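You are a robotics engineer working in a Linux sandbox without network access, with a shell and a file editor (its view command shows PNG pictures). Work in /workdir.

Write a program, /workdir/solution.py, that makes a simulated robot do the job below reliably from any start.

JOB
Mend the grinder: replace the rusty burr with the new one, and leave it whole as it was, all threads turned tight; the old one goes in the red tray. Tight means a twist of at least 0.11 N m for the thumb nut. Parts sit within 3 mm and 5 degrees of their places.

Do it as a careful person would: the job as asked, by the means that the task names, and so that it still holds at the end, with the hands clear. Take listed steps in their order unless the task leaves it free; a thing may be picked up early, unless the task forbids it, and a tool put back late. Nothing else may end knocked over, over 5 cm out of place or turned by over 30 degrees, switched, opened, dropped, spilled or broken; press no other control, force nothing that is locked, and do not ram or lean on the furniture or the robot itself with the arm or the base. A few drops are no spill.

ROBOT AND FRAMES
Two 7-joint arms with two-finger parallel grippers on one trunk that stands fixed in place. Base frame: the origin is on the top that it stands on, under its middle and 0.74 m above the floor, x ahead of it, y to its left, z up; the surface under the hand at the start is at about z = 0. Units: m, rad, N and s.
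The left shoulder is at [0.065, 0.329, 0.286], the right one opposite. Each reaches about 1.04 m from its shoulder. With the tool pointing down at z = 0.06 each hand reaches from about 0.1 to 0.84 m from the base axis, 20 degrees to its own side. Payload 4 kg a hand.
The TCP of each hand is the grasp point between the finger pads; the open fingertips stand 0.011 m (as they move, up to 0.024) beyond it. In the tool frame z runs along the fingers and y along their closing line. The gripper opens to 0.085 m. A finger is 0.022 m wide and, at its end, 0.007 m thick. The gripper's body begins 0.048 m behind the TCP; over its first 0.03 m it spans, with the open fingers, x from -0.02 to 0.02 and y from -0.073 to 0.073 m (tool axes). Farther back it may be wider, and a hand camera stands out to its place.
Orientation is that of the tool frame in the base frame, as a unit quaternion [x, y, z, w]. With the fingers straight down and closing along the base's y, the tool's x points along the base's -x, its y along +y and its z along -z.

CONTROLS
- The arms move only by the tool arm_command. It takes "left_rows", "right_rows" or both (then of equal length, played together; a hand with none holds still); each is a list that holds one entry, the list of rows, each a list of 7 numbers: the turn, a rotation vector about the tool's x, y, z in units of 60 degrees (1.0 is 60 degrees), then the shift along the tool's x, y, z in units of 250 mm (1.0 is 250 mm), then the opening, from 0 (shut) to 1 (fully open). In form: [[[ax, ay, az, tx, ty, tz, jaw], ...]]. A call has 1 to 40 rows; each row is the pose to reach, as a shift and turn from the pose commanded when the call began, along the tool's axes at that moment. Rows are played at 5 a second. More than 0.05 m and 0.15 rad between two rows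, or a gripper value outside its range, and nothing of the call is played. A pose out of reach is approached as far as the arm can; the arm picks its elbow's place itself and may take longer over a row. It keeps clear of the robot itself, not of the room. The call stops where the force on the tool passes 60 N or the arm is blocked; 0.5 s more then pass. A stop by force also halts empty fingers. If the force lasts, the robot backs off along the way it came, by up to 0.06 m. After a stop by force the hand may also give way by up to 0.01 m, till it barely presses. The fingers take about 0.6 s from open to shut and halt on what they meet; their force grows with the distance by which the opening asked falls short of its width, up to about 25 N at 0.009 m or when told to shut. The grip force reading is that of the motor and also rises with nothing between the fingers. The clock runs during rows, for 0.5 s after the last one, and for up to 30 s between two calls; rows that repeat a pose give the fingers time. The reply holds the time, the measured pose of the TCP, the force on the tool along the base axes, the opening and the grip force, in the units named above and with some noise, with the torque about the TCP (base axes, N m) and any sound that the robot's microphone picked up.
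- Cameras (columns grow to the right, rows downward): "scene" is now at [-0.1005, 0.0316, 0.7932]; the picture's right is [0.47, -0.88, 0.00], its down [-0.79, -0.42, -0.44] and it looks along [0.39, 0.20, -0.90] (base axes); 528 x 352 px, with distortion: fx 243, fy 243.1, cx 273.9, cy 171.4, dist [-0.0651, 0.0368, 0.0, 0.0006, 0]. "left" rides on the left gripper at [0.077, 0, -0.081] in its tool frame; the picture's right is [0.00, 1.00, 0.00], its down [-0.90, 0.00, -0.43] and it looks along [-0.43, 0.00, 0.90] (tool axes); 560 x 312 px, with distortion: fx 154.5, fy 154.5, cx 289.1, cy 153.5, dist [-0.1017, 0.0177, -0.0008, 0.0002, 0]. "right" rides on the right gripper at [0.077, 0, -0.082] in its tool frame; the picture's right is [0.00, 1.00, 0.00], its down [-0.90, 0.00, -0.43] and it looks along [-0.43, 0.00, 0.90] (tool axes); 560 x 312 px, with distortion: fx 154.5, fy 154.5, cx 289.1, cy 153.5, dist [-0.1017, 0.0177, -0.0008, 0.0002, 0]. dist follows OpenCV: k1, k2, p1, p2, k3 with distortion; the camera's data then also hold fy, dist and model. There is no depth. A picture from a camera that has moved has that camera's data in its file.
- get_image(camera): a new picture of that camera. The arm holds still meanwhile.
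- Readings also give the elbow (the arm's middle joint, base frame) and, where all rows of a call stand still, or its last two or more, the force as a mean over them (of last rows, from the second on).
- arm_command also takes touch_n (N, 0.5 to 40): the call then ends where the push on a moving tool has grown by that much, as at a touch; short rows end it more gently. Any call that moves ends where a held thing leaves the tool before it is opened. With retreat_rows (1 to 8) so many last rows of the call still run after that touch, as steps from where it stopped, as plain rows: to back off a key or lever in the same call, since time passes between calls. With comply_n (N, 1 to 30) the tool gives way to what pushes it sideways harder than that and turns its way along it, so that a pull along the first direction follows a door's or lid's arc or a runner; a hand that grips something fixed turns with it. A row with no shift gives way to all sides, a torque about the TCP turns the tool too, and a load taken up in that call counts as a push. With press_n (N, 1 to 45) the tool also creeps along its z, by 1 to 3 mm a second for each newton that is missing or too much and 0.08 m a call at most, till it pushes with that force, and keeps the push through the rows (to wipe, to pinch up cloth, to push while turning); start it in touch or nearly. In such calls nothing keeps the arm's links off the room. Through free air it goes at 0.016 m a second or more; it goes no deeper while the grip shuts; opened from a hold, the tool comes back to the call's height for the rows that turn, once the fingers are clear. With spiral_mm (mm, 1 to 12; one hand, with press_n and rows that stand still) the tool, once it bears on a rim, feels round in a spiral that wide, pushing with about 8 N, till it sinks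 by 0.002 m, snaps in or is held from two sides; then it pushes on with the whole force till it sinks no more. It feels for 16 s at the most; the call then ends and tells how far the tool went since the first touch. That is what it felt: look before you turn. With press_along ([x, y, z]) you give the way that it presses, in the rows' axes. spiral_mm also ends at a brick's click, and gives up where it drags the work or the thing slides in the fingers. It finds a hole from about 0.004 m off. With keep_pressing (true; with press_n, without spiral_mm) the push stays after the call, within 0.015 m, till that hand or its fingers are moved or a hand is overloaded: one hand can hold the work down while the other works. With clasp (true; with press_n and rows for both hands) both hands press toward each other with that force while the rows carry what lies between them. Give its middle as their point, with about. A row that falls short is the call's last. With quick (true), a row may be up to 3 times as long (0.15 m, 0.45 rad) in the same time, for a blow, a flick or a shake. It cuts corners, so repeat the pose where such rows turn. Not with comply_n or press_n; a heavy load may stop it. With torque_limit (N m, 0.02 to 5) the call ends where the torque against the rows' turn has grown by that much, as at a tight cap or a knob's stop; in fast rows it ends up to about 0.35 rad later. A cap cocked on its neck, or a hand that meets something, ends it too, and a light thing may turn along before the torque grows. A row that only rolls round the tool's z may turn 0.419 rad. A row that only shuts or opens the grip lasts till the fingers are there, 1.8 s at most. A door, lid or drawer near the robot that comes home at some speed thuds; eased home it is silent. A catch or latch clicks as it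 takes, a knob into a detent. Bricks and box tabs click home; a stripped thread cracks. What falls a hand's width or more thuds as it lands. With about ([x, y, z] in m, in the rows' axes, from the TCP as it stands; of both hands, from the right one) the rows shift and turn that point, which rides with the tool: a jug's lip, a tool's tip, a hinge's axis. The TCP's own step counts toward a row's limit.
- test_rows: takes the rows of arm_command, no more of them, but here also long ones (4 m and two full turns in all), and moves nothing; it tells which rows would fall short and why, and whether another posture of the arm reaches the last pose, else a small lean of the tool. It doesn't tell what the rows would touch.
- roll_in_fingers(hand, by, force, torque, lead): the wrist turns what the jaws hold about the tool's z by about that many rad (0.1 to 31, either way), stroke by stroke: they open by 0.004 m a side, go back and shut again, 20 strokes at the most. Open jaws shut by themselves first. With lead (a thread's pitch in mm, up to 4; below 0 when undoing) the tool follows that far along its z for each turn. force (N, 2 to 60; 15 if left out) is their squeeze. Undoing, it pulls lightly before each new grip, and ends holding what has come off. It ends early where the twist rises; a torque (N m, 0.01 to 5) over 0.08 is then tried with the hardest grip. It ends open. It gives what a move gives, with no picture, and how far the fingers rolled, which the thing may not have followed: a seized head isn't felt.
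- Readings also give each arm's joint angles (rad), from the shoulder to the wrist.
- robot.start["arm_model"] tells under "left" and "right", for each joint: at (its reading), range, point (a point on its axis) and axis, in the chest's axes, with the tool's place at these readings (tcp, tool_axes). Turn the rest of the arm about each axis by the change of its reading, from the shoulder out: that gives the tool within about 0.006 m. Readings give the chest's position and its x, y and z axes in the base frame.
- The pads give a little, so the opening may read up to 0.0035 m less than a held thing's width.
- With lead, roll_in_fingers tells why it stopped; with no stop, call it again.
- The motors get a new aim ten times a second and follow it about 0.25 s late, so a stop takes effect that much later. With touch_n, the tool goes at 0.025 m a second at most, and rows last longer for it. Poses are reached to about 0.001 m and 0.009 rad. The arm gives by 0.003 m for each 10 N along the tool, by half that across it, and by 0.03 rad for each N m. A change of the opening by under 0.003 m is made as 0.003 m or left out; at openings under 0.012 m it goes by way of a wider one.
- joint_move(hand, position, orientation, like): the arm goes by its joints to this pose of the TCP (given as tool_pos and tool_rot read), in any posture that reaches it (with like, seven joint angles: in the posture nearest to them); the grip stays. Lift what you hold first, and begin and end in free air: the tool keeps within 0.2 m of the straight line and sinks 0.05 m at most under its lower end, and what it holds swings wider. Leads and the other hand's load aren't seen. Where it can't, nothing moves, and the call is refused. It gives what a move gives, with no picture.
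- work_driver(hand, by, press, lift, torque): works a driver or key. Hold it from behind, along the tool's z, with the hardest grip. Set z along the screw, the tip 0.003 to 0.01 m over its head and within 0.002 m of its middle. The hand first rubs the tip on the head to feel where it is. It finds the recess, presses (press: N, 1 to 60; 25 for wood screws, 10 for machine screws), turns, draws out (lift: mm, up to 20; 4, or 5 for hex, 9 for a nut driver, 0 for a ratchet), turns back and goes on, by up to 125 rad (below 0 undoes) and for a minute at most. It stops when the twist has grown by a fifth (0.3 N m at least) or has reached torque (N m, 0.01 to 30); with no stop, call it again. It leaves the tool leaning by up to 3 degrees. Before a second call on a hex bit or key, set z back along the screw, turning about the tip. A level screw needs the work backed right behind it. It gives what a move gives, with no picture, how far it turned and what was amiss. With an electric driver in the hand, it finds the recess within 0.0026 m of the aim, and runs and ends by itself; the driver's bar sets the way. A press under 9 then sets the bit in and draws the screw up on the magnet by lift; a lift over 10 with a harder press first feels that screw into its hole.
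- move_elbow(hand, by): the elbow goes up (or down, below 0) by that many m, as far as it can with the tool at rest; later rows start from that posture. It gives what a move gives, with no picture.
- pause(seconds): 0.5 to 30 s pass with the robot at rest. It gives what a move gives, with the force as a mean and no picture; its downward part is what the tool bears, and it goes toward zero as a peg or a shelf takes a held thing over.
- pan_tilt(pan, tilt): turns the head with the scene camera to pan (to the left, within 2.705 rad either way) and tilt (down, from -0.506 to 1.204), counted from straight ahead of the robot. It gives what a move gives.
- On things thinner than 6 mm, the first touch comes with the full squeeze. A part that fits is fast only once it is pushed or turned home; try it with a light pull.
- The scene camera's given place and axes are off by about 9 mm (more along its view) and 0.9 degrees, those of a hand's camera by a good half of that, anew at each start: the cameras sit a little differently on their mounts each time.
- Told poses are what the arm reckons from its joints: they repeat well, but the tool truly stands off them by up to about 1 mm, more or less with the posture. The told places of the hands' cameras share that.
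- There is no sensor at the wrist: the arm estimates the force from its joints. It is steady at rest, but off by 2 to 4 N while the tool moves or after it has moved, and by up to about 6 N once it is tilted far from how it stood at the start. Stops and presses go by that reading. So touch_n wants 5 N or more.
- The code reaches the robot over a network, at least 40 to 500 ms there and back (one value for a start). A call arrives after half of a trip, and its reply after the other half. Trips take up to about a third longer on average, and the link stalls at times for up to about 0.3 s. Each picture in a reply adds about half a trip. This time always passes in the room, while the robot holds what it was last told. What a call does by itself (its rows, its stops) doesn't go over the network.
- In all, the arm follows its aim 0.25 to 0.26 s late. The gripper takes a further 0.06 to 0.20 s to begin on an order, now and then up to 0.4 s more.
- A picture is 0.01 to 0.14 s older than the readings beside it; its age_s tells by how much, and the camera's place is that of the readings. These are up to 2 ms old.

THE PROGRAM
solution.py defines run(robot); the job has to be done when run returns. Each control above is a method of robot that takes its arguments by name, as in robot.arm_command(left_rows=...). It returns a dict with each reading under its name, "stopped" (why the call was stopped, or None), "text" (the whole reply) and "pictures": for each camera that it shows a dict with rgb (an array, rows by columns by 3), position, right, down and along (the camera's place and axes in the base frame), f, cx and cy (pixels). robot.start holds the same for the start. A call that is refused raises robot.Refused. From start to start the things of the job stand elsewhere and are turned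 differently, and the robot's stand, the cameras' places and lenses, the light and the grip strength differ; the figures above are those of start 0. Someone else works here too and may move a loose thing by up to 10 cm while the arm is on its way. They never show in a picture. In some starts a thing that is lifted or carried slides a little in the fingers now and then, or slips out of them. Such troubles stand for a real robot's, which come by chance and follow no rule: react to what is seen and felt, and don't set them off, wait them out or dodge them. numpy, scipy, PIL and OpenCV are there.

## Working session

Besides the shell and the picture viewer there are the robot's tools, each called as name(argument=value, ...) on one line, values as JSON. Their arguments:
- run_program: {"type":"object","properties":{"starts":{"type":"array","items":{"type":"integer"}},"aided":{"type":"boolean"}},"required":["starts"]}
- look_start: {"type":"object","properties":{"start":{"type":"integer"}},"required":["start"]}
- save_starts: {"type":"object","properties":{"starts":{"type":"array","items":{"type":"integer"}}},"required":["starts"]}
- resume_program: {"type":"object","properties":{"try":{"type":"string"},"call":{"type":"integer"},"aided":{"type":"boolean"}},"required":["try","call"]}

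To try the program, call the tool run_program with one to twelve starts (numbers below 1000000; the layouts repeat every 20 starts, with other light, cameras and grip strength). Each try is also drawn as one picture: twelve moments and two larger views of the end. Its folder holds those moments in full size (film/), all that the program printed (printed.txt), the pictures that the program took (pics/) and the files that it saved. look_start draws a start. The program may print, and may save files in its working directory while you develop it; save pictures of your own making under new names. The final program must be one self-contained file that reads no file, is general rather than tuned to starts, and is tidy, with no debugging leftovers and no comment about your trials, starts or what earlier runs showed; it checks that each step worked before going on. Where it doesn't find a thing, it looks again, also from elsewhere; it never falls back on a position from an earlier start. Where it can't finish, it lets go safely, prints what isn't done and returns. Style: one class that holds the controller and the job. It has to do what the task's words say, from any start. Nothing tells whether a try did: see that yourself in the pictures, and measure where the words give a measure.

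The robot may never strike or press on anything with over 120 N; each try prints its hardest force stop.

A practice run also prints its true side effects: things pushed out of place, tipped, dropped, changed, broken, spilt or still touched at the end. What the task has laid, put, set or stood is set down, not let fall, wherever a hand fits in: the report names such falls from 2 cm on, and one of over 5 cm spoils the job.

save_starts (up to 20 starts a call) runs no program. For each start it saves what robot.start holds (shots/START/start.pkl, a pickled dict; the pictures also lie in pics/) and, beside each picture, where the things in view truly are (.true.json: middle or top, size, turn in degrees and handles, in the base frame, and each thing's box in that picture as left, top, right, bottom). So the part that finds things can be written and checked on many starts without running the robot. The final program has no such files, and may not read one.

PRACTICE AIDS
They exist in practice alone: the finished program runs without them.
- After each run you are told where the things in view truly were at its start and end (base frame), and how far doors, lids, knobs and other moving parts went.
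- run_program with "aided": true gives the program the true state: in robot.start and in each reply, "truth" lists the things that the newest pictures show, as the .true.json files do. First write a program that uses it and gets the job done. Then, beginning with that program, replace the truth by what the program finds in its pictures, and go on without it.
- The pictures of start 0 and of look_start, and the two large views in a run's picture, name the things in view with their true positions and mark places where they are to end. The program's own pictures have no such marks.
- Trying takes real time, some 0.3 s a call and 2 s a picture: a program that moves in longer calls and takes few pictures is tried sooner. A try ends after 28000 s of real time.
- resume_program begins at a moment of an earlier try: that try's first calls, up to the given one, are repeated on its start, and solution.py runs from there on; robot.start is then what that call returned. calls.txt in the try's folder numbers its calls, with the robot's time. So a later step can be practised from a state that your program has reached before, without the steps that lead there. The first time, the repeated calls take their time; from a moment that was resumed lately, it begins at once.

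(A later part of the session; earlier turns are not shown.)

View /workdir/pics/all_scene.png

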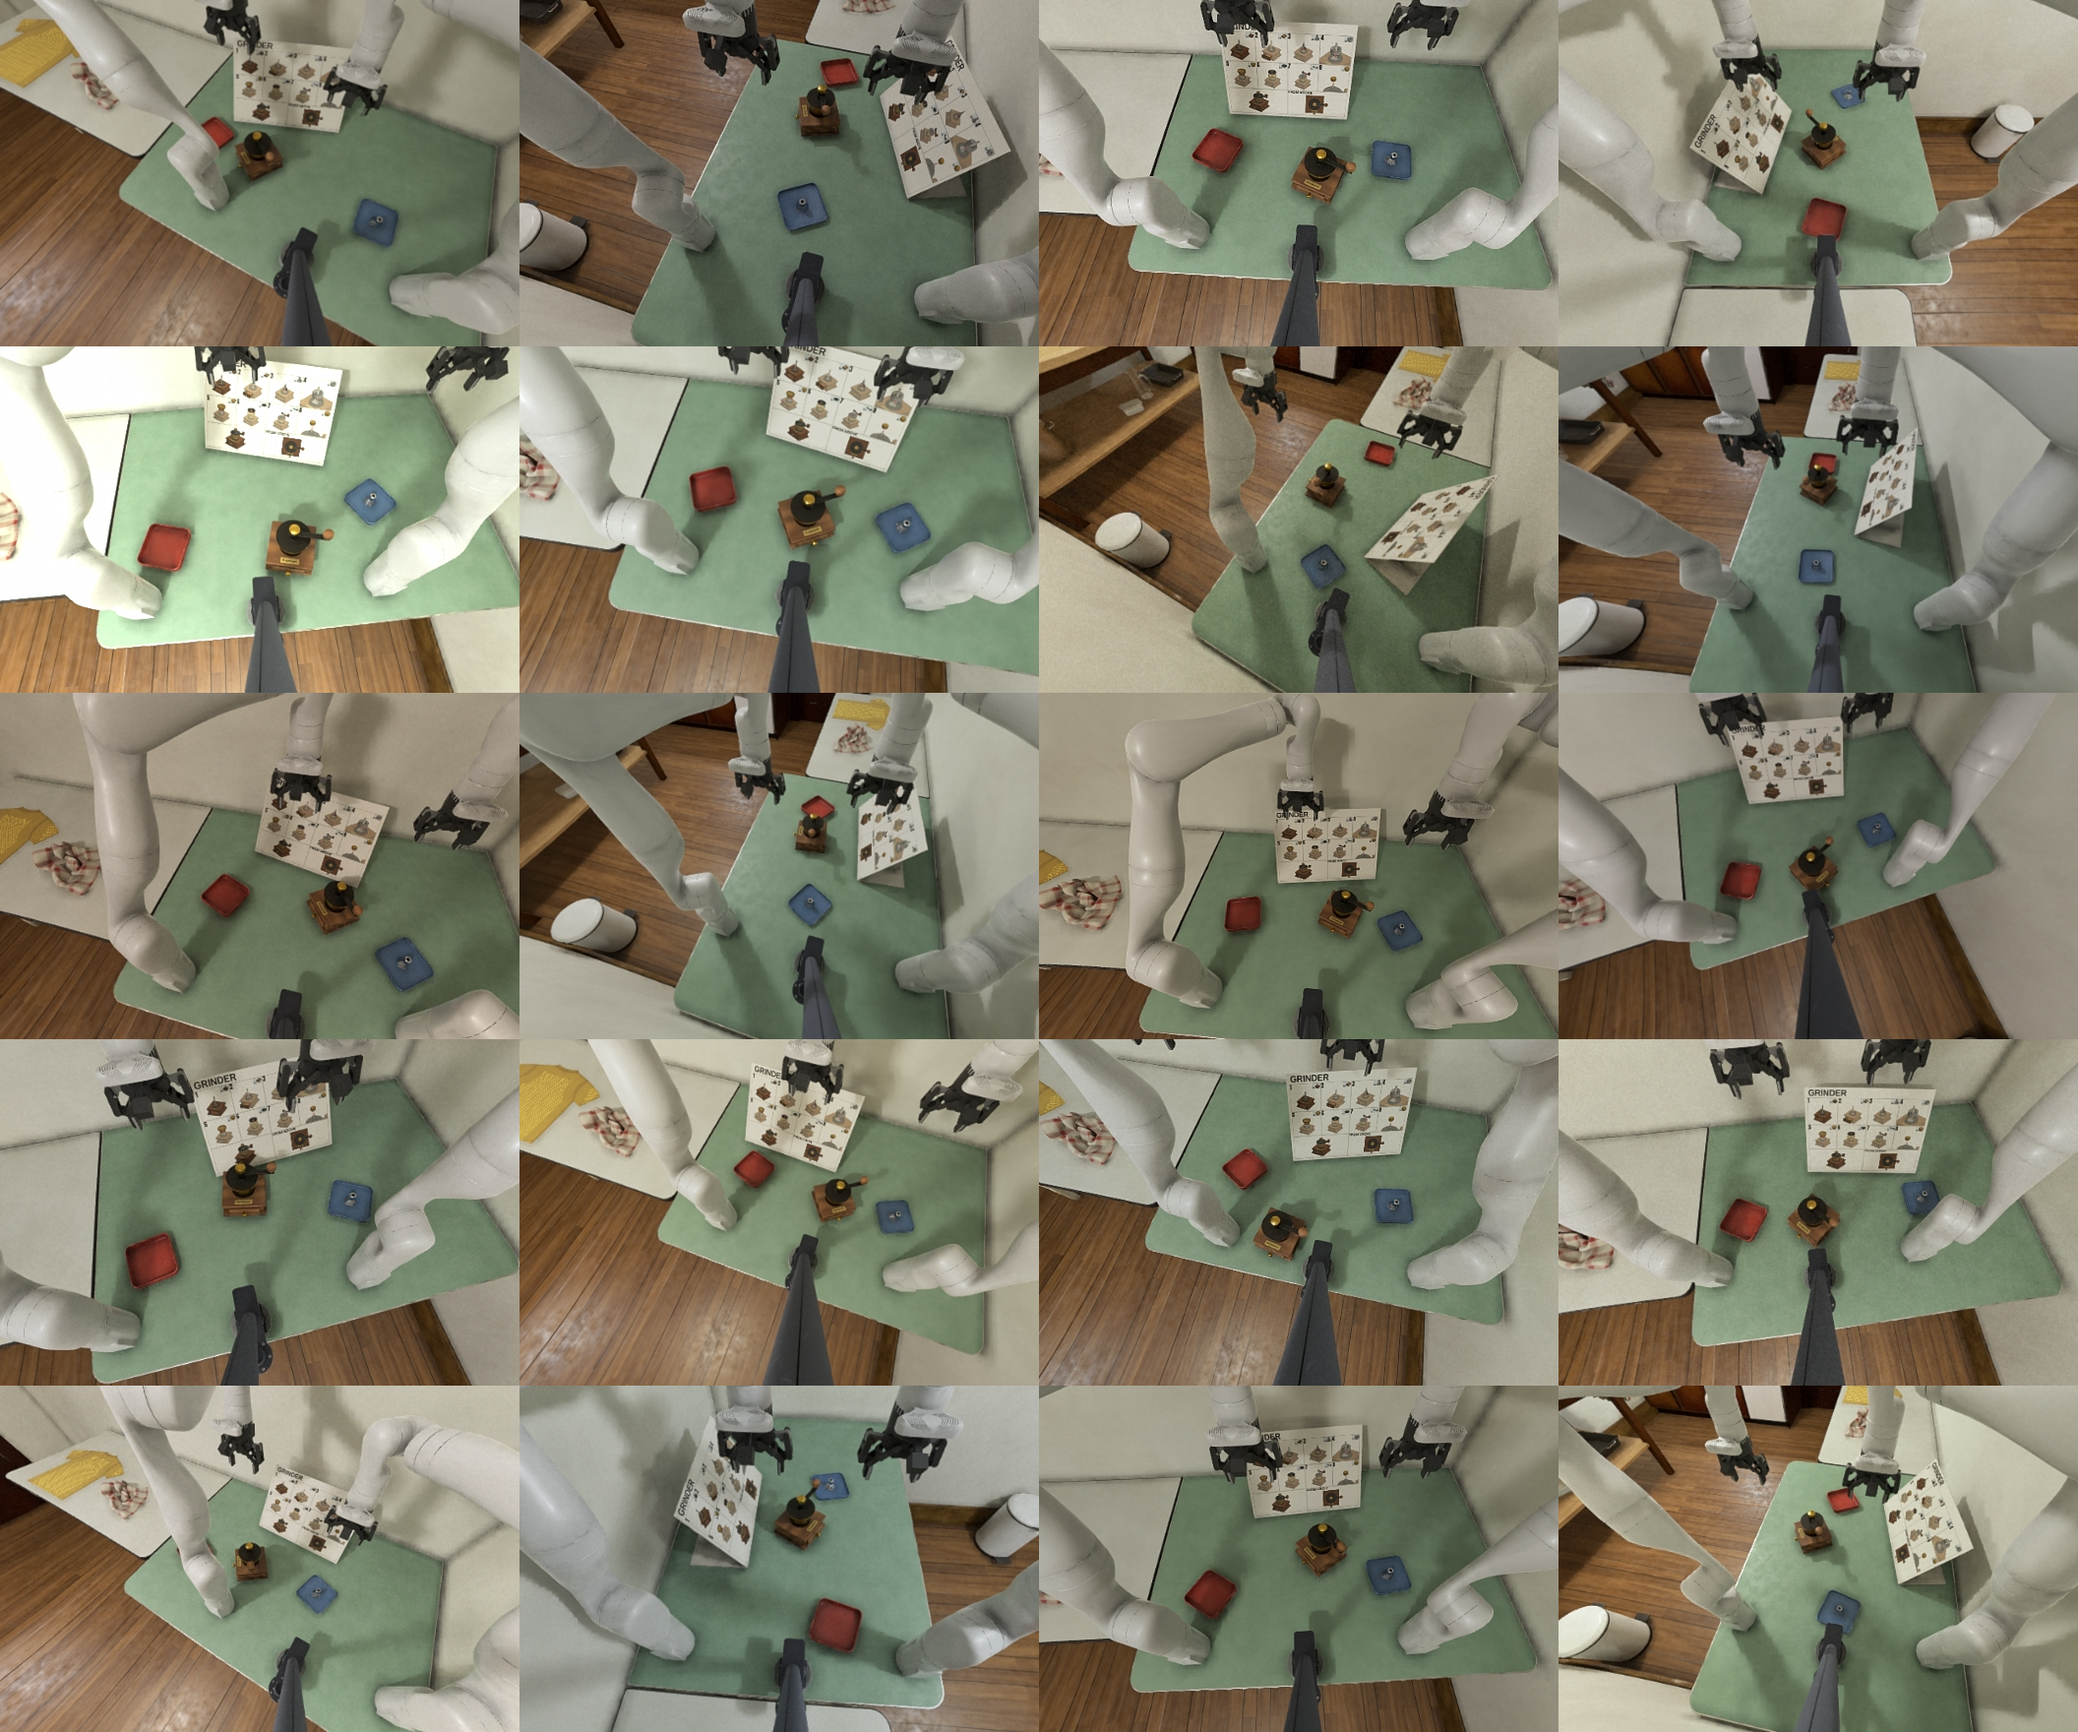

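```bash
cd /workdir && cat > lib.py <<'E'
import numpy as np, cv2, math
from scipy.spatial.transform import Rotation as Rot

def down(yaw=0.0):
    return Rot.from_euler('z', yaw).as_matrix() @ np.diag([-1.0, 1.0, -1.0])

CAM_P = np.array([0.077, 0, -0.081])
CAM_R = np.array([[0,1,0],[-0.9026,0,-0.4305],[-0.4305,0,0.9026]]).T

class Base:
    def __init__(self, robot):
        self.r = robot
        self.last = robot.start
        self.cmd = {}
        self.jaw = {h: min(1.0,robot.start[h+'_finger_gap']/0.085) for h in ('left','right')}
        for h in ('left','right'): self.sync(h)
    def pose(self, h):
        return np.array(self.last[h+'_tool_pos']), Rot.from_quat(self.last[h+'_tool_rot']).as_matrix()
    def sync(self, h):
        self.cmd[h] = self.pose(h)
    def rows(self, h, wps, step=0.04, astep=0.13):
        p0, R0 = self.cmd[h]
        p, R, j = p0, R0, self.jaw[h]
        out = []
        for (q, Q, jj) in wps:
            q = p if q is None else np.array(q, float); Q = R if Q is None else Q; jj = j if jj is None else jj
            rv = Rot.from_matrix(R.T @ Q).as_rotvec()
            n = max(1, math.ceil(np.linalg.norm(q-p)/step), math.ceil(np.linalg.norm(rv)/astep))
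            for i in range(1, n+1):
                out.append((p+(q-p)*i/n, R @ Rot.from_rotvec(rv*i/n).as_matrix(), jj))
            p, R, j = q, Q, jj
        return out
    def enc(self, h, poses):
        p0, R0 = self.cmd[h]
        return [[*(Rot.from_matrix(R0.T@R).as_rotvec()/(math.pi/3)), *(R0.T@(p-p0)/0.25), float(j)] for p,R,j in poses]
    def path(self, h, wps, step=0.04, astep=0.13, show=True, **kw):
        poses = self.rows(h, wps, step, astep)
        while poses:
            n=len(poses)
            part, poses = poses[:20], poses[20:]
            rows = [[float(x) for x in r] for r in self.enc(h, part)]
            self.last = self.r.arm_command(**{h+'_rows':[rows]}, **kw)
            self.jaw[h] = part[-1][2]
            if self.last['stopped'] or 'press_n' in kw or 'comply_n' in kw:
                self.sync(h)
                if self.last['stopped']: break
            else:
                self.cmd[h] = part[-1][:2]
        if show: self.show(h)
        return self.last
    def move(self, h, p=None, R=None, jaw=None, **kw):
        return self.path(h, [(p,R,jaw)], **kw)
    def show(self, h, tag=''):
        l = self.last
        extra=[x for x in l['text'].split('\n') if not x.startswith(('left_','right_','time','chest','head'))]
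        print(tag, h, 't', l['time'], 'pos', l[h+'_tool_pos'], 'err', np.round(1000*(self.pose(h)[0]-self.cmd[h][0]),1), 'F', l[h+'_ft_force'], 'T', l[h+'_ft_torque'], 'gap', l[h+'_finger_gap'], l[h+'_finger_force'], 'stop', l['stopped'], extra)
    def look(self, h, name=None):
        r = self.r.get_image(camera=h)
        return r['pictures'][h]
    def cam_pose(self, eye, target, up=(0,0,1)):
        z = np.array(target,float)-eye; z/=np.linalg.norm(z)
        x = np.cross(np.array(up,float), z); x/=np.linalg.norm(x)
        y = np.cross(z,x)
        R = np.array([x,y,z]).T @ CAM_R.T
        return np.array(eye)-R@CAM_P, R
E
cat > mk.sh <<'E'
#!/bin/bash
cat /workdir/lib.py /workdir/$1 > /workdir/solution.py
E
chmod +x mk.sh
cat > e1.py <<'E'

def run(robot):
    b = Base(robot)
    print(robot.start['truth'])
    print([a for a in dir(robot) if not a.startswith('_')])
    b.move('right',[0.35,-0.35,0.35])
    n = np.array([-0.94,0,0.34])
    c = np.array([0.533,0.087,0.133])
    up = np.array([0.34,0,0.94])
    b.move('left',[0.33,0.16,0.36])
    first=True
    for du,dy,d in [(0.03,0,0.19),(0.06,0.11,0.13),(0.06,0,0.13),(0.06,-0.11,0.13),(0.0,-0.11,0.13),(0.0,0,0.13),(0.0,0.11,0.13)]:
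        t = c+up*du+np.array([0,dy,0])
        dirn = np.array([-0.80,0,0.60])
        p,R = b.cam_pose(t+dirn*d/0.956, t)
        print(p, R[:,2])
        r=b.move('left',p,R)
        print(r.keys(), r['pictures'].keys())
        b.look('left')
E
./mk.sh e1.py
```

```text
(no output)
```

run_program(starts=[2], aided=true)

```text
start 2: the program ran to its end; ended at 16 s after 16 calls; force stops 0; side effects: none; picture: runs/003_start2/film.png
truly, at the start (base frame, m): coffee grinder middle [0.249, -0.029, 0.079], turned -113.0 degrees; grounds drawer middle [0.23, -0.021, 0.031], turned -113.0 degrees; new burr middle [0.325, -0.266, 0.022], turned -6.0 degrees; mill hopper middle [0.249, -0.029, 0.097], turned -113.0 degrees; hopper cover middle [0.249, -0.029, 0.125], turned -113.0 degrees; mill crank middle [0.232, -0.068, 0.153], turned -113.0 degrees; thumb nut middle [0.249, -0.029, 0.157], turned -113.0 degrees; scrap tray top [0.33, 0.306, 0.004], turned -112.0 degrees; mill leaflet middle [0.581, 0.087, 0.133], turned -91.0 degrees; spares tray middle [0.325, -0.266, 0.006], turned -96.0 degrees; red tray middle [0.33, 0.306, 0.013], turned -112.0 degrees
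truly, at the end (base frame, m): coffee grinder middle [0.249, -0.029, 0.079], turned -113.0 degrees; grounds drawer middle [0.23, -0.021, 0.031], turned -113.0 degrees; new burr middle [0.325, -0.266, 0.022], turned -6.0 degrees; mill hopper middle [0.249, -0.029, 0.097], turned -113.0 degrees; hopper cover middle [0.249, -0.029, 0.125], turned -113.0 degrees; mill crank middle [0.232, -0.068, 0.153], turned -113.0 degrees; thumb nut middle [0.249, -0.029, 0.157], turned -113.0 degrees; scrap tray top [0.33, 0.306, 0.004], turned -112.0 degrees; mill leaflet middle [0.581, 0.087, 0.133], turned -91.0 degrees; red tray middle [0.33, 0.306, 0.013], turned -112.0 degrees; spares tray middle [0.325, -0.266, 0.006], turned -96.0 degrees
les', 'left_elbow', 'right_tool_pos', 'right_tool_rot', 'right_ft_force', 'right_ft_torque', 'right_finger_gap', 'right_finger_force', 'right_joint angles', 'right_elbow', "left joints allow a turn about the tool's z of", 'chest position', 'chest axes', 'head pan, tilt', 'truth', 'pictures']) dict_keys([])
[ 0.52999849 -0.023       0.17853826] [ 0.46378  0.      -0.88596]
 left t 11.9 pos [0.5299, -0.0227, 0.1787] err [-0.1  0.3  0.2] F [0.5, 0.8, 0.1] T [0.01, 0.22, 0.08] gap 0.0851 0.1 stop None ["left joints allow a turn about the tool's z of: [1.571, -6.283]"]
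dict_keys(['stopped', 'text', 'time', 'left_tool_pos', 'left_tool_rot', 'left_ft_force', 'left_ft_torque', 'left_finger_gap', 'left_finger_force', 'left_joint angles', 'left_elbow', 'right_tool_pos', 'right_tool_rot', 'right_ft_force', 'right_ft_torque', 'right_finger_gap', 'right_finger_force', 'right_joint angles', 'right_elbow', "left joints allow a turn about the tool's z of", 'chest position', 'chest axes', 'head pan, tilt', 'truth', 'pictures']) dict_keys([])
[0.52999849 0.087      0.17853826] [ 0.46378  0.      -0.88596]
 left t 13.6 pos [0.5299, 0.0872, 0.1793] err [-0.1  0.2  0.8] F [0.8, 0.3, -0.5] T [-0.04, 0.1, -0.02] gap 0.0851 0.1 stop None ["left joints allow a turn about the tool's z of: [1.571, -6.283]"]
dict_keys(['stopped', 'text', 'time', 'left_tool_pos', 'left_tool_rot', 'left_ft_force', 'left_ft_torque', 'left_finger_gap', 'left_finger_force', 'left_joint angles', 'left_elbow', 'right_tool_pos', 'right_tool_rot', 'right_ft_force', 'right_ft_torque', 'right_finger_gap', 'right_finger_force', 'right_joint angles', 'right_elbow', "left joints allow a turn about the tool's z of", 'chest position', 'chest axes', 'head pan, tilt', 'truth', 'pictures']) dict_keys([])
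[0.52999849 0.197      0.17853826] [ 0.46378  0.      -0.88596]
 left t 15.2 pos [0.5302, 0.1973, 0.1789] err [0.2 0.3 0.4] F [0.7, -1.4, -0.4] T [0.14, 0.04, 0.08] gap 0.0851 0.0 stop None ["left joints allow a turn about the tool's z of: [1.396, -6.283]"]
dict_keys(['stopped', 'text', 'time', 'left_tool_pos', 'left_tool_rot', 'left_ft_force', 'left_ft_torque', 'left_finger_gap', 'left_finger_force', 'left_joint angles', 'left_elbow', 'right_tool_pos', 'right_tool_rot', 'right_ft_force', 'right_ft_torque', 'right_finger_gap', 'right_finger_force', 'right_joint angles', 'right_elbow', "left joints allow a turn about the tool's z of", 'chest position', 'chest axes', 'head pan, tilt', 'truth', 'pictures']) dict_keys([])
```

```bash
cd /workdir && ls -R runs/003_start2; head -c 2500 runs/003_start2/printed.txt; cat runs/003_start2/calls.txt | head; cat > mont.py <<'E'
import sys,cv2,numpy as np
# mont.py out cols scale rot files...
out,cols,sc,rot=sys.argv[1],int(sys.argv[2]),float(sys.argv[3]),int(sys.argv[4])
ims=[]
for f in sys.argv[5:]:
    im=cv2.imread(f)
    if rot: im=im[::-1,::-1].copy()
    im=cv2.resize(im,None,fx=sc,fy=sc,interpolation=cv2.INTER_CUBIC)
    cv2.putText(im,'/'.join(f.split('/')[-3:]).replace('/pics','').replace('.png',''),(4,14),0,0.45,(0,255,255),1)
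    ims.append(im)
H=max(i.shape[0] for i in ims);W=max(i.shape[1] for i in ims)
rows=-(-len(ims)//cols)
M=np.zeros((rows*H,cols*W,3),np.uint8)
for k,i in enumerate(ims): M[(k//cols)*H:(k//cols)*H+i.shape[0],(k%cols)*W:(k%cols)*W+i.shape[1]]=i
cv2.imwrite(out,M)
E
python3 mont.py pics/m.png 2 1.8 1 $(ls runs/003_start2/pics/*left.png | tail -7)
```

```text
runs/003_start2:
calls.txt
film
film.png
pics
printed.txt
solution.py

runs/003_start2/film:
00_0s.png
01_0s.png
02_5s.png
03_5s.png
04_5s.png
05_10s.png
06_10s.png
07_15s.png
08_15s.png
09_15s.png
10_16s.png
11_16s.png

runs/003_start2/pics:
000_left.json
000_left.png
000_right.json
000_right.png
000_scene.json
000_scene.png
005_left.json
005_left.png
007_left.json
007_left.png
009_left.json
009_left.png
012_left.json
012_left.png
014_left.json
014_left.png
016_left.json
016_left.png
018_left.json
018_left.png
[{'name': 'coffee grinder', 'centre': [0.249, -0.029, 0.079], 'size': [0.132, 0.132, 0.159], 'yaw': -113.0, 'tilt': 0, 'foot_top_z': [0.0, 0.159]}, {'name': 'grounds drawer', 'centre': [0.23, -0.021, 0.031], 'size': [0.09, 0.121, 0.033], 'yaw': -113.0, 'tilt': 0, 'foot_top_z': [0.014, 0.047]}, {'name': 'new burr', 'centre': [0.325, -0.266, 0.022], 'size': [0.041, 0.041, 0.036], 'yaw': -6.0, 'tilt': 0, 'foot_top_z': [0.004, 0.04]}, {'name': 'mill hopper', 'centre': [0.249, -0.029, 0.097], 'size': [0.09, 0.09, 0.045], 'yaw': -113.0, 'tilt': 0, 'foot_top_z': [0.074, 0.119]}, {'name': 'hopper cover', 'centre': [0.249, -0.029, 0.125], 'size': [0.091, 0.091, 0.023], 'yaw': -113.0, 'tilt': 0, 'foot_top_z': [0.113, 0.136]}, {'name': 'mill crank', 'centre': [0.232, -0.068, 0.153], 'size': [0.109, 0.026, 0.034], 'yaw': -113.0, 'tilt': 0, 'foot_top_z': [0.136, 0.17]}, {'name': 'thumb nut', 'centre': [0.249, -0.029, 0.157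], 'size': [0.027, 0.027, 0.019], 'yaw': -113.0, 'tilt': 0, 'foot_top_z': [0.148, 0.167]}, {'name': 'scrap tray', 'top': [0.33, 0.306, 0.004], 'size': [0.124, 0.124], 'yaw': -112.0}, {'name': 'mill leaflet', 'centre': [0.581, 0.087, 0.133], 'size': [0.42, 0.193, 0.265], 'yaw': -91.0, 'tilt': 0, 'foot_top_z': [0.0, 0.265]}, {'name': 'spares tray', 'centre': [0.325, -0.266, 0.006], 'size': [0.13, 0.13, 0.012], 'yaw': -96.0, 'tilt': 0, 'foot_top_z': [0.0, 0.012]}, {'name': 'red tray', 'centre': [0.33, 0.306, 0.013], 'size': [0.13, 0.13, 0.025], 'yaw': -112.0, 'tilt': 0, 'foot_top_z': [0.0, 0.025]}]
['Refused', 'start']
 right t 1.9 pos [0.3501, -0.3496, 0.3495] err [ 0.1  0.4 -0.5] F [0.2, 0.3, 1.2] T [-0.15, 0.07, -0.09] gap 0.0851 0.1 stop None ["right joints allow a turn about the tool's z of: [6.283, -1.047]"]
 left t 3.2 pos [0.329, 0.1606, 0.3595] err [-1.   0.6 -0.5] F [1.2, -0.8, -0.3] T [0.11, 0.39, 0.02] gap 0.0851 0.0 stop None ["left joints allow a turn about the tool's z of: [0.524, -5.585]"]
[0.48998928 0.087      0.24439516] [ 0.46378  0.      -0.88596]
 left t 5.1 pos [0.4902, 0.0868, 0.2445] err [ 0.2 -0.2  0.1] F [-0.3, -0.6, -1.4] T [0.02, 0.21, 0.04] gap 0.0851 0.1 stop None ["left joints allow a turn about the tool's z of: [1.396, -6.283]"]
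dict_keys(['stopped', 'text', 'time', 'left_tool_pos', 'left_tool_rot', 'left_ft_force', 'left_ft_torque', 'left_finger_gap', 'left_finger_force', 'left_joint angles', 'left_elbow', 'right_tool_pos', 'right_tool_rot', 'right_ft_force', 'right_ft_torque', 'right_finger_gap', 'right_finger_force', '1 1.9 s arm_command
2 3.2 s arm_command
3 5.1 s arm_command
4 5.3 s get_image
5 7.0 s arm_command
6 7.3 s get_image
7 8.8 s arm_command
8 9.0 s get_image
9 10.4 s arm_command
10 10.7 s get_image
```

View /workdir/pics/m.png

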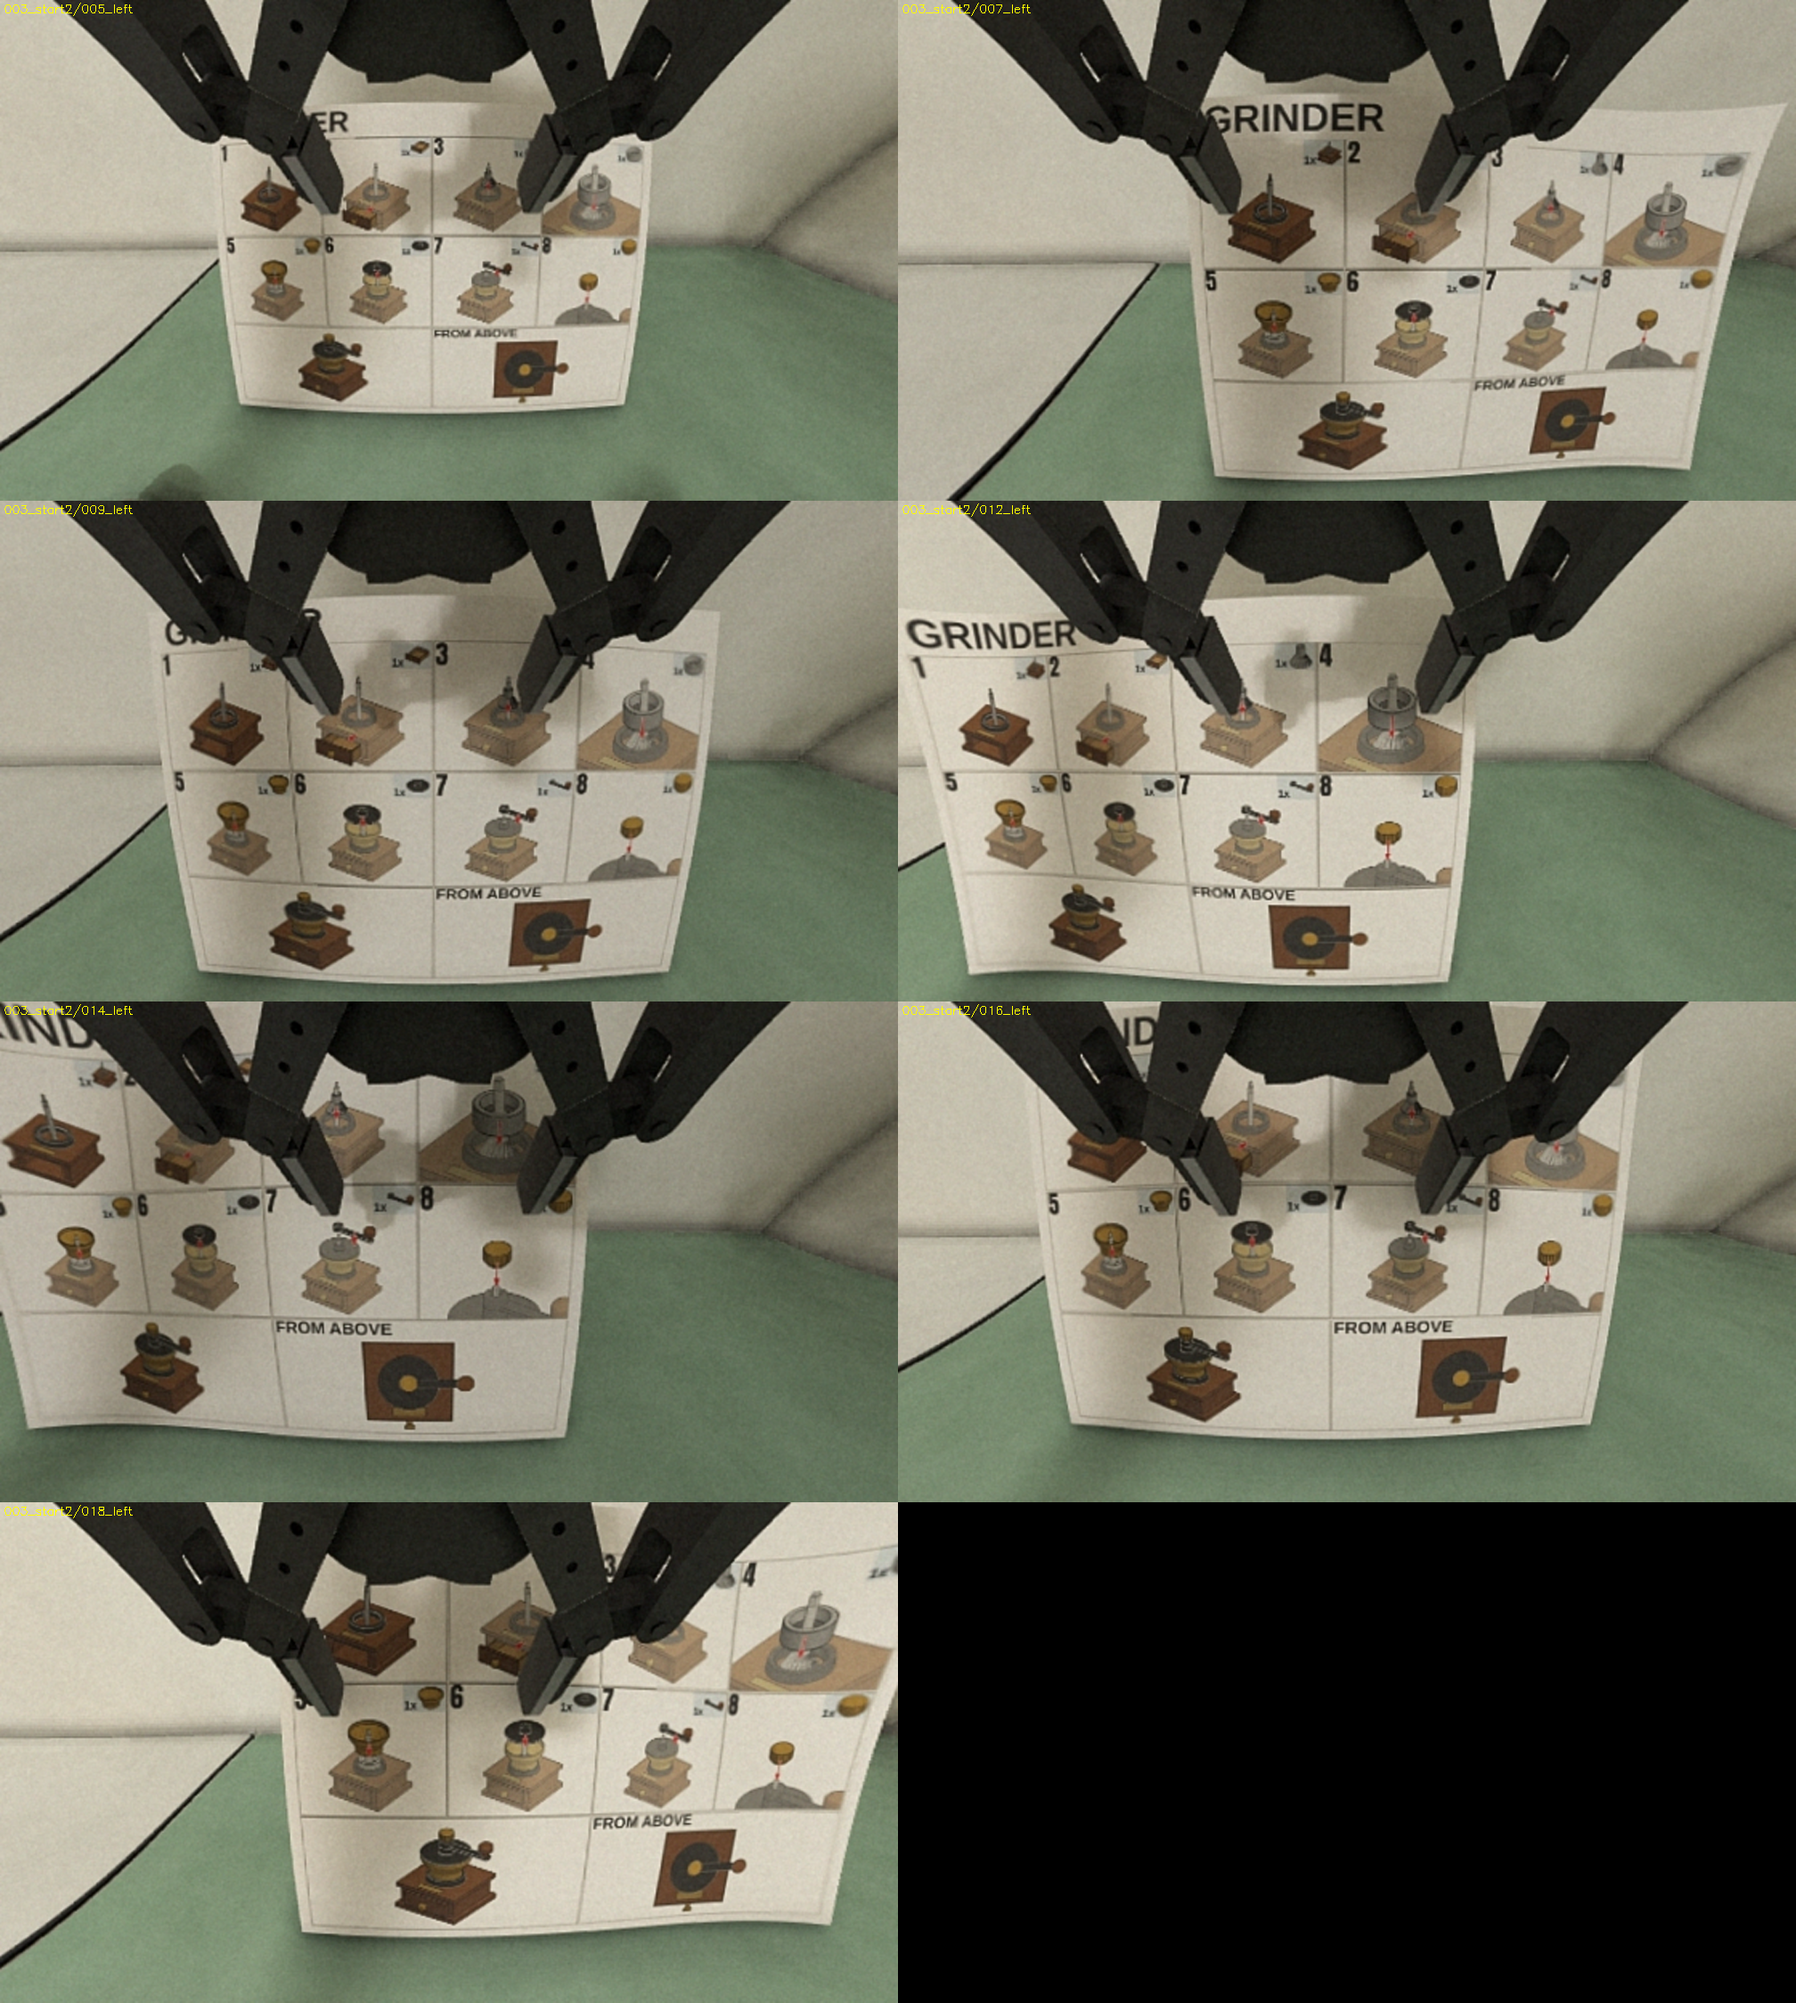

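```bash
cd /workdir && cat > e2.py <<'E'

def tilt(yaw, a):
    return down(yaw) @ Rot.from_euler('y', a).as_matrix()

def run(robot):
    b = Base(robot)
    g = np.array([0.249,-0.029,0.0]); n = np.array([0.325,-0.266,0])
    b.move('left',[0.3,0.35,0.36])
    b.move('right',[0.35,-0.2,0.32])
    def view(h, c, yaw, a, d):
        R = tilt(yaw,a)
        b.move(h, np.array(c)+np.array(d), R)
        b.look(h)
    view('right', n, 0, 0, [0,0,0.08])
    view('right', n, 0, 0, [0.07,0,0.04+0.015])
    view('right', n, 0, 0, [0.0,0,0.03])
    view('right', n, 0, -0.6, [0.0,0,0.03])
    view('right', n, 0, 0, [0.0,0,0.25])
    view('right', g, 0, 0, [0.0,0,0.25])
    view('right', g, 0, 0, [0.0,0,0.20])
    view('right', g, 0, 0, [0.06,0,0.20])
    view('right', g, 0, 0, [0.0,0,0.165])
    view('right', g, 0, -0.6, [0.0,0,0.19])
    view('right', g, 0, 0, [0.0,0,0.22])
    view('right', g, 1.2, 0, [0.0,0,0.22])
    view('right', g, 1.2, 0, [0.0,0,0.19])
    view('right', g, 1.2, 0, [0.0,0,0.25])
    view('right', g, 1.57, -0.6, [0.05,-0.15,0.25])
E
./mk.sh e2.py; python3 -c "
from lib import *
print((down(0) @ Rot.from_euler('y', -0.6).as_matrix())[:,2])"
```

```text
[ 0.56464247  0.         -0.82533561]
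```

run_program(starts=[2], aided=true)

```text
start 2: the program ran to its end; ended at 36 s after 32 calls; force stops 0; side effects: none; picture: runs/004_start2/film.png
truly, at the start (base frame, m): coffee grinder middle [0.249, -0.029, 0.079], turned -113.0 degrees; grounds drawer middle [0.23, -0.021, 0.031], turned -113.0 degrees; new burr middle [0.325, -0.266, 0.022], turned -6.0 degrees; mill hopper middle [0.249, -0.029, 0.097], turned -113.0 degrees; hopper cover middle [0.249, -0.029, 0.125], turned -113.0 degrees; mill crank middle [0.232, -0.068, 0.153], turned -113.0 degrees; thumb nut middle [0.249, -0.029, 0.157], turned -113.0 degrees; scrap tray top [0.33, 0.306, 0.004], turned -112.0 degrees; mill leaflet middle [0.581, 0.087, 0.133], turned -91.0 degrees; spares tray middle [0.325, -0.266, 0.006], turned -96.0 degrees; red tray middle [0.33, 0.306, 0.013], turned -112.0 degrees
truly, at the end (base frame, m): coffee grinder middle [0.249, -0.029, 0.079], turned -113.0 degrees; grounds drawer middle [0.23, -0.021, 0.031], turned -113.0 degrees; new burr middle [0.325, -0.266, 0.022], turned -6.0 degrees; mill hopper middle [0.249, -0.029, 0.097], turned -113.0 degrees; hopper cover middle [0.249, -0.029, 0.125], turned -113.0 degrees; mill crank middle [0.232, -0.068, 0.153], turned -113.0 degrees; thumb nut middle [0.249, -0.029, 0.157], turned -113.0 degrees; scrap tray top [0.33, 0.306, 0.004], turned -112.0 degrees; spares tray middle [0.325, -0.266, 0.006], turned -96.0 degrees; mill leaflet middle [0.581, 0.087, 0.133], turned -91.0 degrees; red tray middle [0.33, 0.306, 0.013], turned -112.0 degrees
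.5, 1.2] T [-0.04, -0.24, 0.04] gap 0.0851 0.2 stop None ['right hand out of reach, approached as far as the arm can: row 2 (row 2: joint 4 at its end (1 is at the shoulder); short by 0.0 m and 0.105 rad)', "right joints allow a turn about the tool's z of: [4.189, -1.92]"]
 right t 16.4 pos [0.4244, -0.266, 0.2268] err [ 99.4   0.  -23.2] F [-0.1, -0.2, -0.1] T [-0.1, -0.07, 0.04] gap 0.0851 0.0 stop None ["right joints allow a turn about the tool's z of: [6.283, -1.047]"]
 right t 18.9 pos [0.3579, -0.0282, 0.2605] err [108.9   0.8  10.5] F [1.6, -1.2, -1.8] T [0.14, 0.2, -0.05] gap 0.0851 0.0 stop None ["right joints allow a turn about the tool's z of: [6.109, -1.571]"]
 right t 20.4 pos [0.3348, -0.0292, 0.2156] err [85.8 -0.2 15.6] F [-0.3, -0.9, 0.3] T [0.04, -0.12, 0.06] gap 0.0851 0.0 stop None ["right joints allow a turn about the tool's z of: [6.283, -1.745]"]
 right t 21.9 pos [0.389, -0.0291, 0.1879] err [ 80.   -0.1 -12.1] F [-1.1, -1.4, -0.4] T [0.09, -0.1, -0.05] gap 0.0851 0.0 stop None ["right joints allow a turn about the tool's z of: [6.283, -1.396]"]
 right t 23.4 pos [0.3189, -0.0298, 0.1843] err [69.9 -0.8 19.3] F [-0.2, -0.7, -1.0] T [0.13, -0.11, 0.03] gap 0.0851 0.0 stop None ["right joints allow a turn about the tool's z of: [6.283, -1.745]"]
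 right t 25.4 pos [0.3308, -0.0289, 0.2074] err [81.8  0.1 17.4] F [-0.9, 0.6, -0.5] T [-0.21, -0.16, -0.12] gap 0.0851 0.0 stop None ["right joints allow a turn about the tool's z of: [6.283, -1.92]"]
 right t 27.5 pos [0.3432, -0.0291, 0.2339] err [94.2 -0.1 13.9] F [-1.8, -0.2, 0.0] T [0.06, -0.23, 0.13] gap 0.0851 0.1 stop None ["right joints allow a turn about the tool's z of: [6.283, -1.571]"]
 right t 30.5 pos [0.3443, -0.0295, 0.2342] err [95.3 -0.5 14.2] F [-2.4, -0.1, -0.3] T [-0.06, -0.23, 0.06] gap 0.0851 0.0 stop None ["right joints allow a turn about the tool's z of: [6.283, -0.524]"]
 right t 31.8 pos [0.33, -0.0291, 0.2071] err [81.  -0.1 17.1] F [-1.5, -1.0, -0.7] T [0.13, -0.21, -0.02] gap 0.0851 0.1 stop None ["right joints allow a turn about the tool's z of: [6.283, -0.524]"]
 right t 33.2 pos [0.3575, -0.029, 0.2608] err [108.5   0.   10.8] F [-0.7, 0.2, -0.1] T [0.01, -0.11, 0.15] gap 0.0851 0.0 stop None ["right joints allow a turn about the tool's z of: [6.283, -0.349]"]
 right t 35.6 pos [0.4021, -0.1793, 0.2376] err [103.1  -0.3 -12.4] F [-2.8, -1.0, 1.6] T [-0.3, -0.29, -0.15] gap 0.0851 0.1 stop None ["right joints allow a turn about the tool's z of: [6.283, 0.0]"]
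```

```bash
cd /workdir && head -8 runs/004_start2/printed.txt;  python3 mont.py pics/m.png 3 1.2 0 $(ls runs/004_start2/pics/*right.png | tail -15)
```

```text
 left t 3.0 pos [0.2994, 0.3497, 0.3595] err [-0.6 -0.3 -0.5] F [2.0, -1.6, 0.1] T [0.3, 0.27, 0.07] gap 0.0851 0.1 stop None ["left joints allow a turn about the tool's z of: [0.0, -6.283]"]
 right t 4.6 pos [0.3497, -0.1996, 0.3196] err [-0.3  0.4 -0.4] F [-0.9, 0.0, 1.3] T [-0.04, -0.07, 0.09] gap 0.0851 0.0 stop None ["right joints allow a turn about the tool's z of: [5.76, -1.571]"]
 right t 6.7 pos [0.3256, -0.2662, 0.0799] err [ 0.6 -0.2 -0.1] F [0.7, -0.5, 1.0] T [-0.15, 0.07, 0.03] gap 0.0851 0.1 stop None ["right joints allow a turn about the tool's z of: [6.283, -1.571]"]
 right t 8.4 pos [0.3949, -0.2662, 0.0548] err [-0.1 -0.2 -0.2] F [-1.2, -0.4, 0.3] T [-0.06, -0.19, -0.06] gap 0.0851 0.0 stop None ["right joints allow a turn about the tool's z of: [6.283, -1.396]"]
 right t 10.1 pos [0.3247, -0.2664, 0.0296] err [-0.3 -0.4 -0.4] F [-0.6, 0.5, 0.1] T [-0.22, -0.13, -0.01] gap 0.0851 0.0 stop None ["right joints allow a turn about the tool's z of: [6.283, -1.571]"]
 right t 12.5 pos [0.3253, -0.2665, 0.0294] err [ 0.3 -0.5 -0.6] F [-1.8, -0.5, 1.2] T [-0.04, -0.24, 0.04] gap 0.0851 0.2 stop None ['right hand out of reach, approached as far as the arm can: row 2 (row 2: joint 4 at its end (1 is at the shoulder); short by 0.0 m and 0.105 rad)', "right joints allow a turn about the tool's z of: [4.189, -1.92]"]
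 right t 16.4 pos [0.4244, -0.266, 0.2268] err [ 99.4   0.  -23.2] F [-0.1, -0.2, -0.1] T [-0.1, -0.07, 0.04] gap 0.0851 0.0 stop None ["right joints allow a turn about the tool's z of: [6.283, -1.047]"]
 right t 18.9 pos [0.3579, -0.0282, 0.2605] err [108.9   0.8  10.5] F [1.6, -1.2, -1.8] T [0.14, 0.2, -0.05] gap 0.0851 0.0 stop None ["right joints allow a turn about the tool's z of: [6.109, -1.571]"]
```

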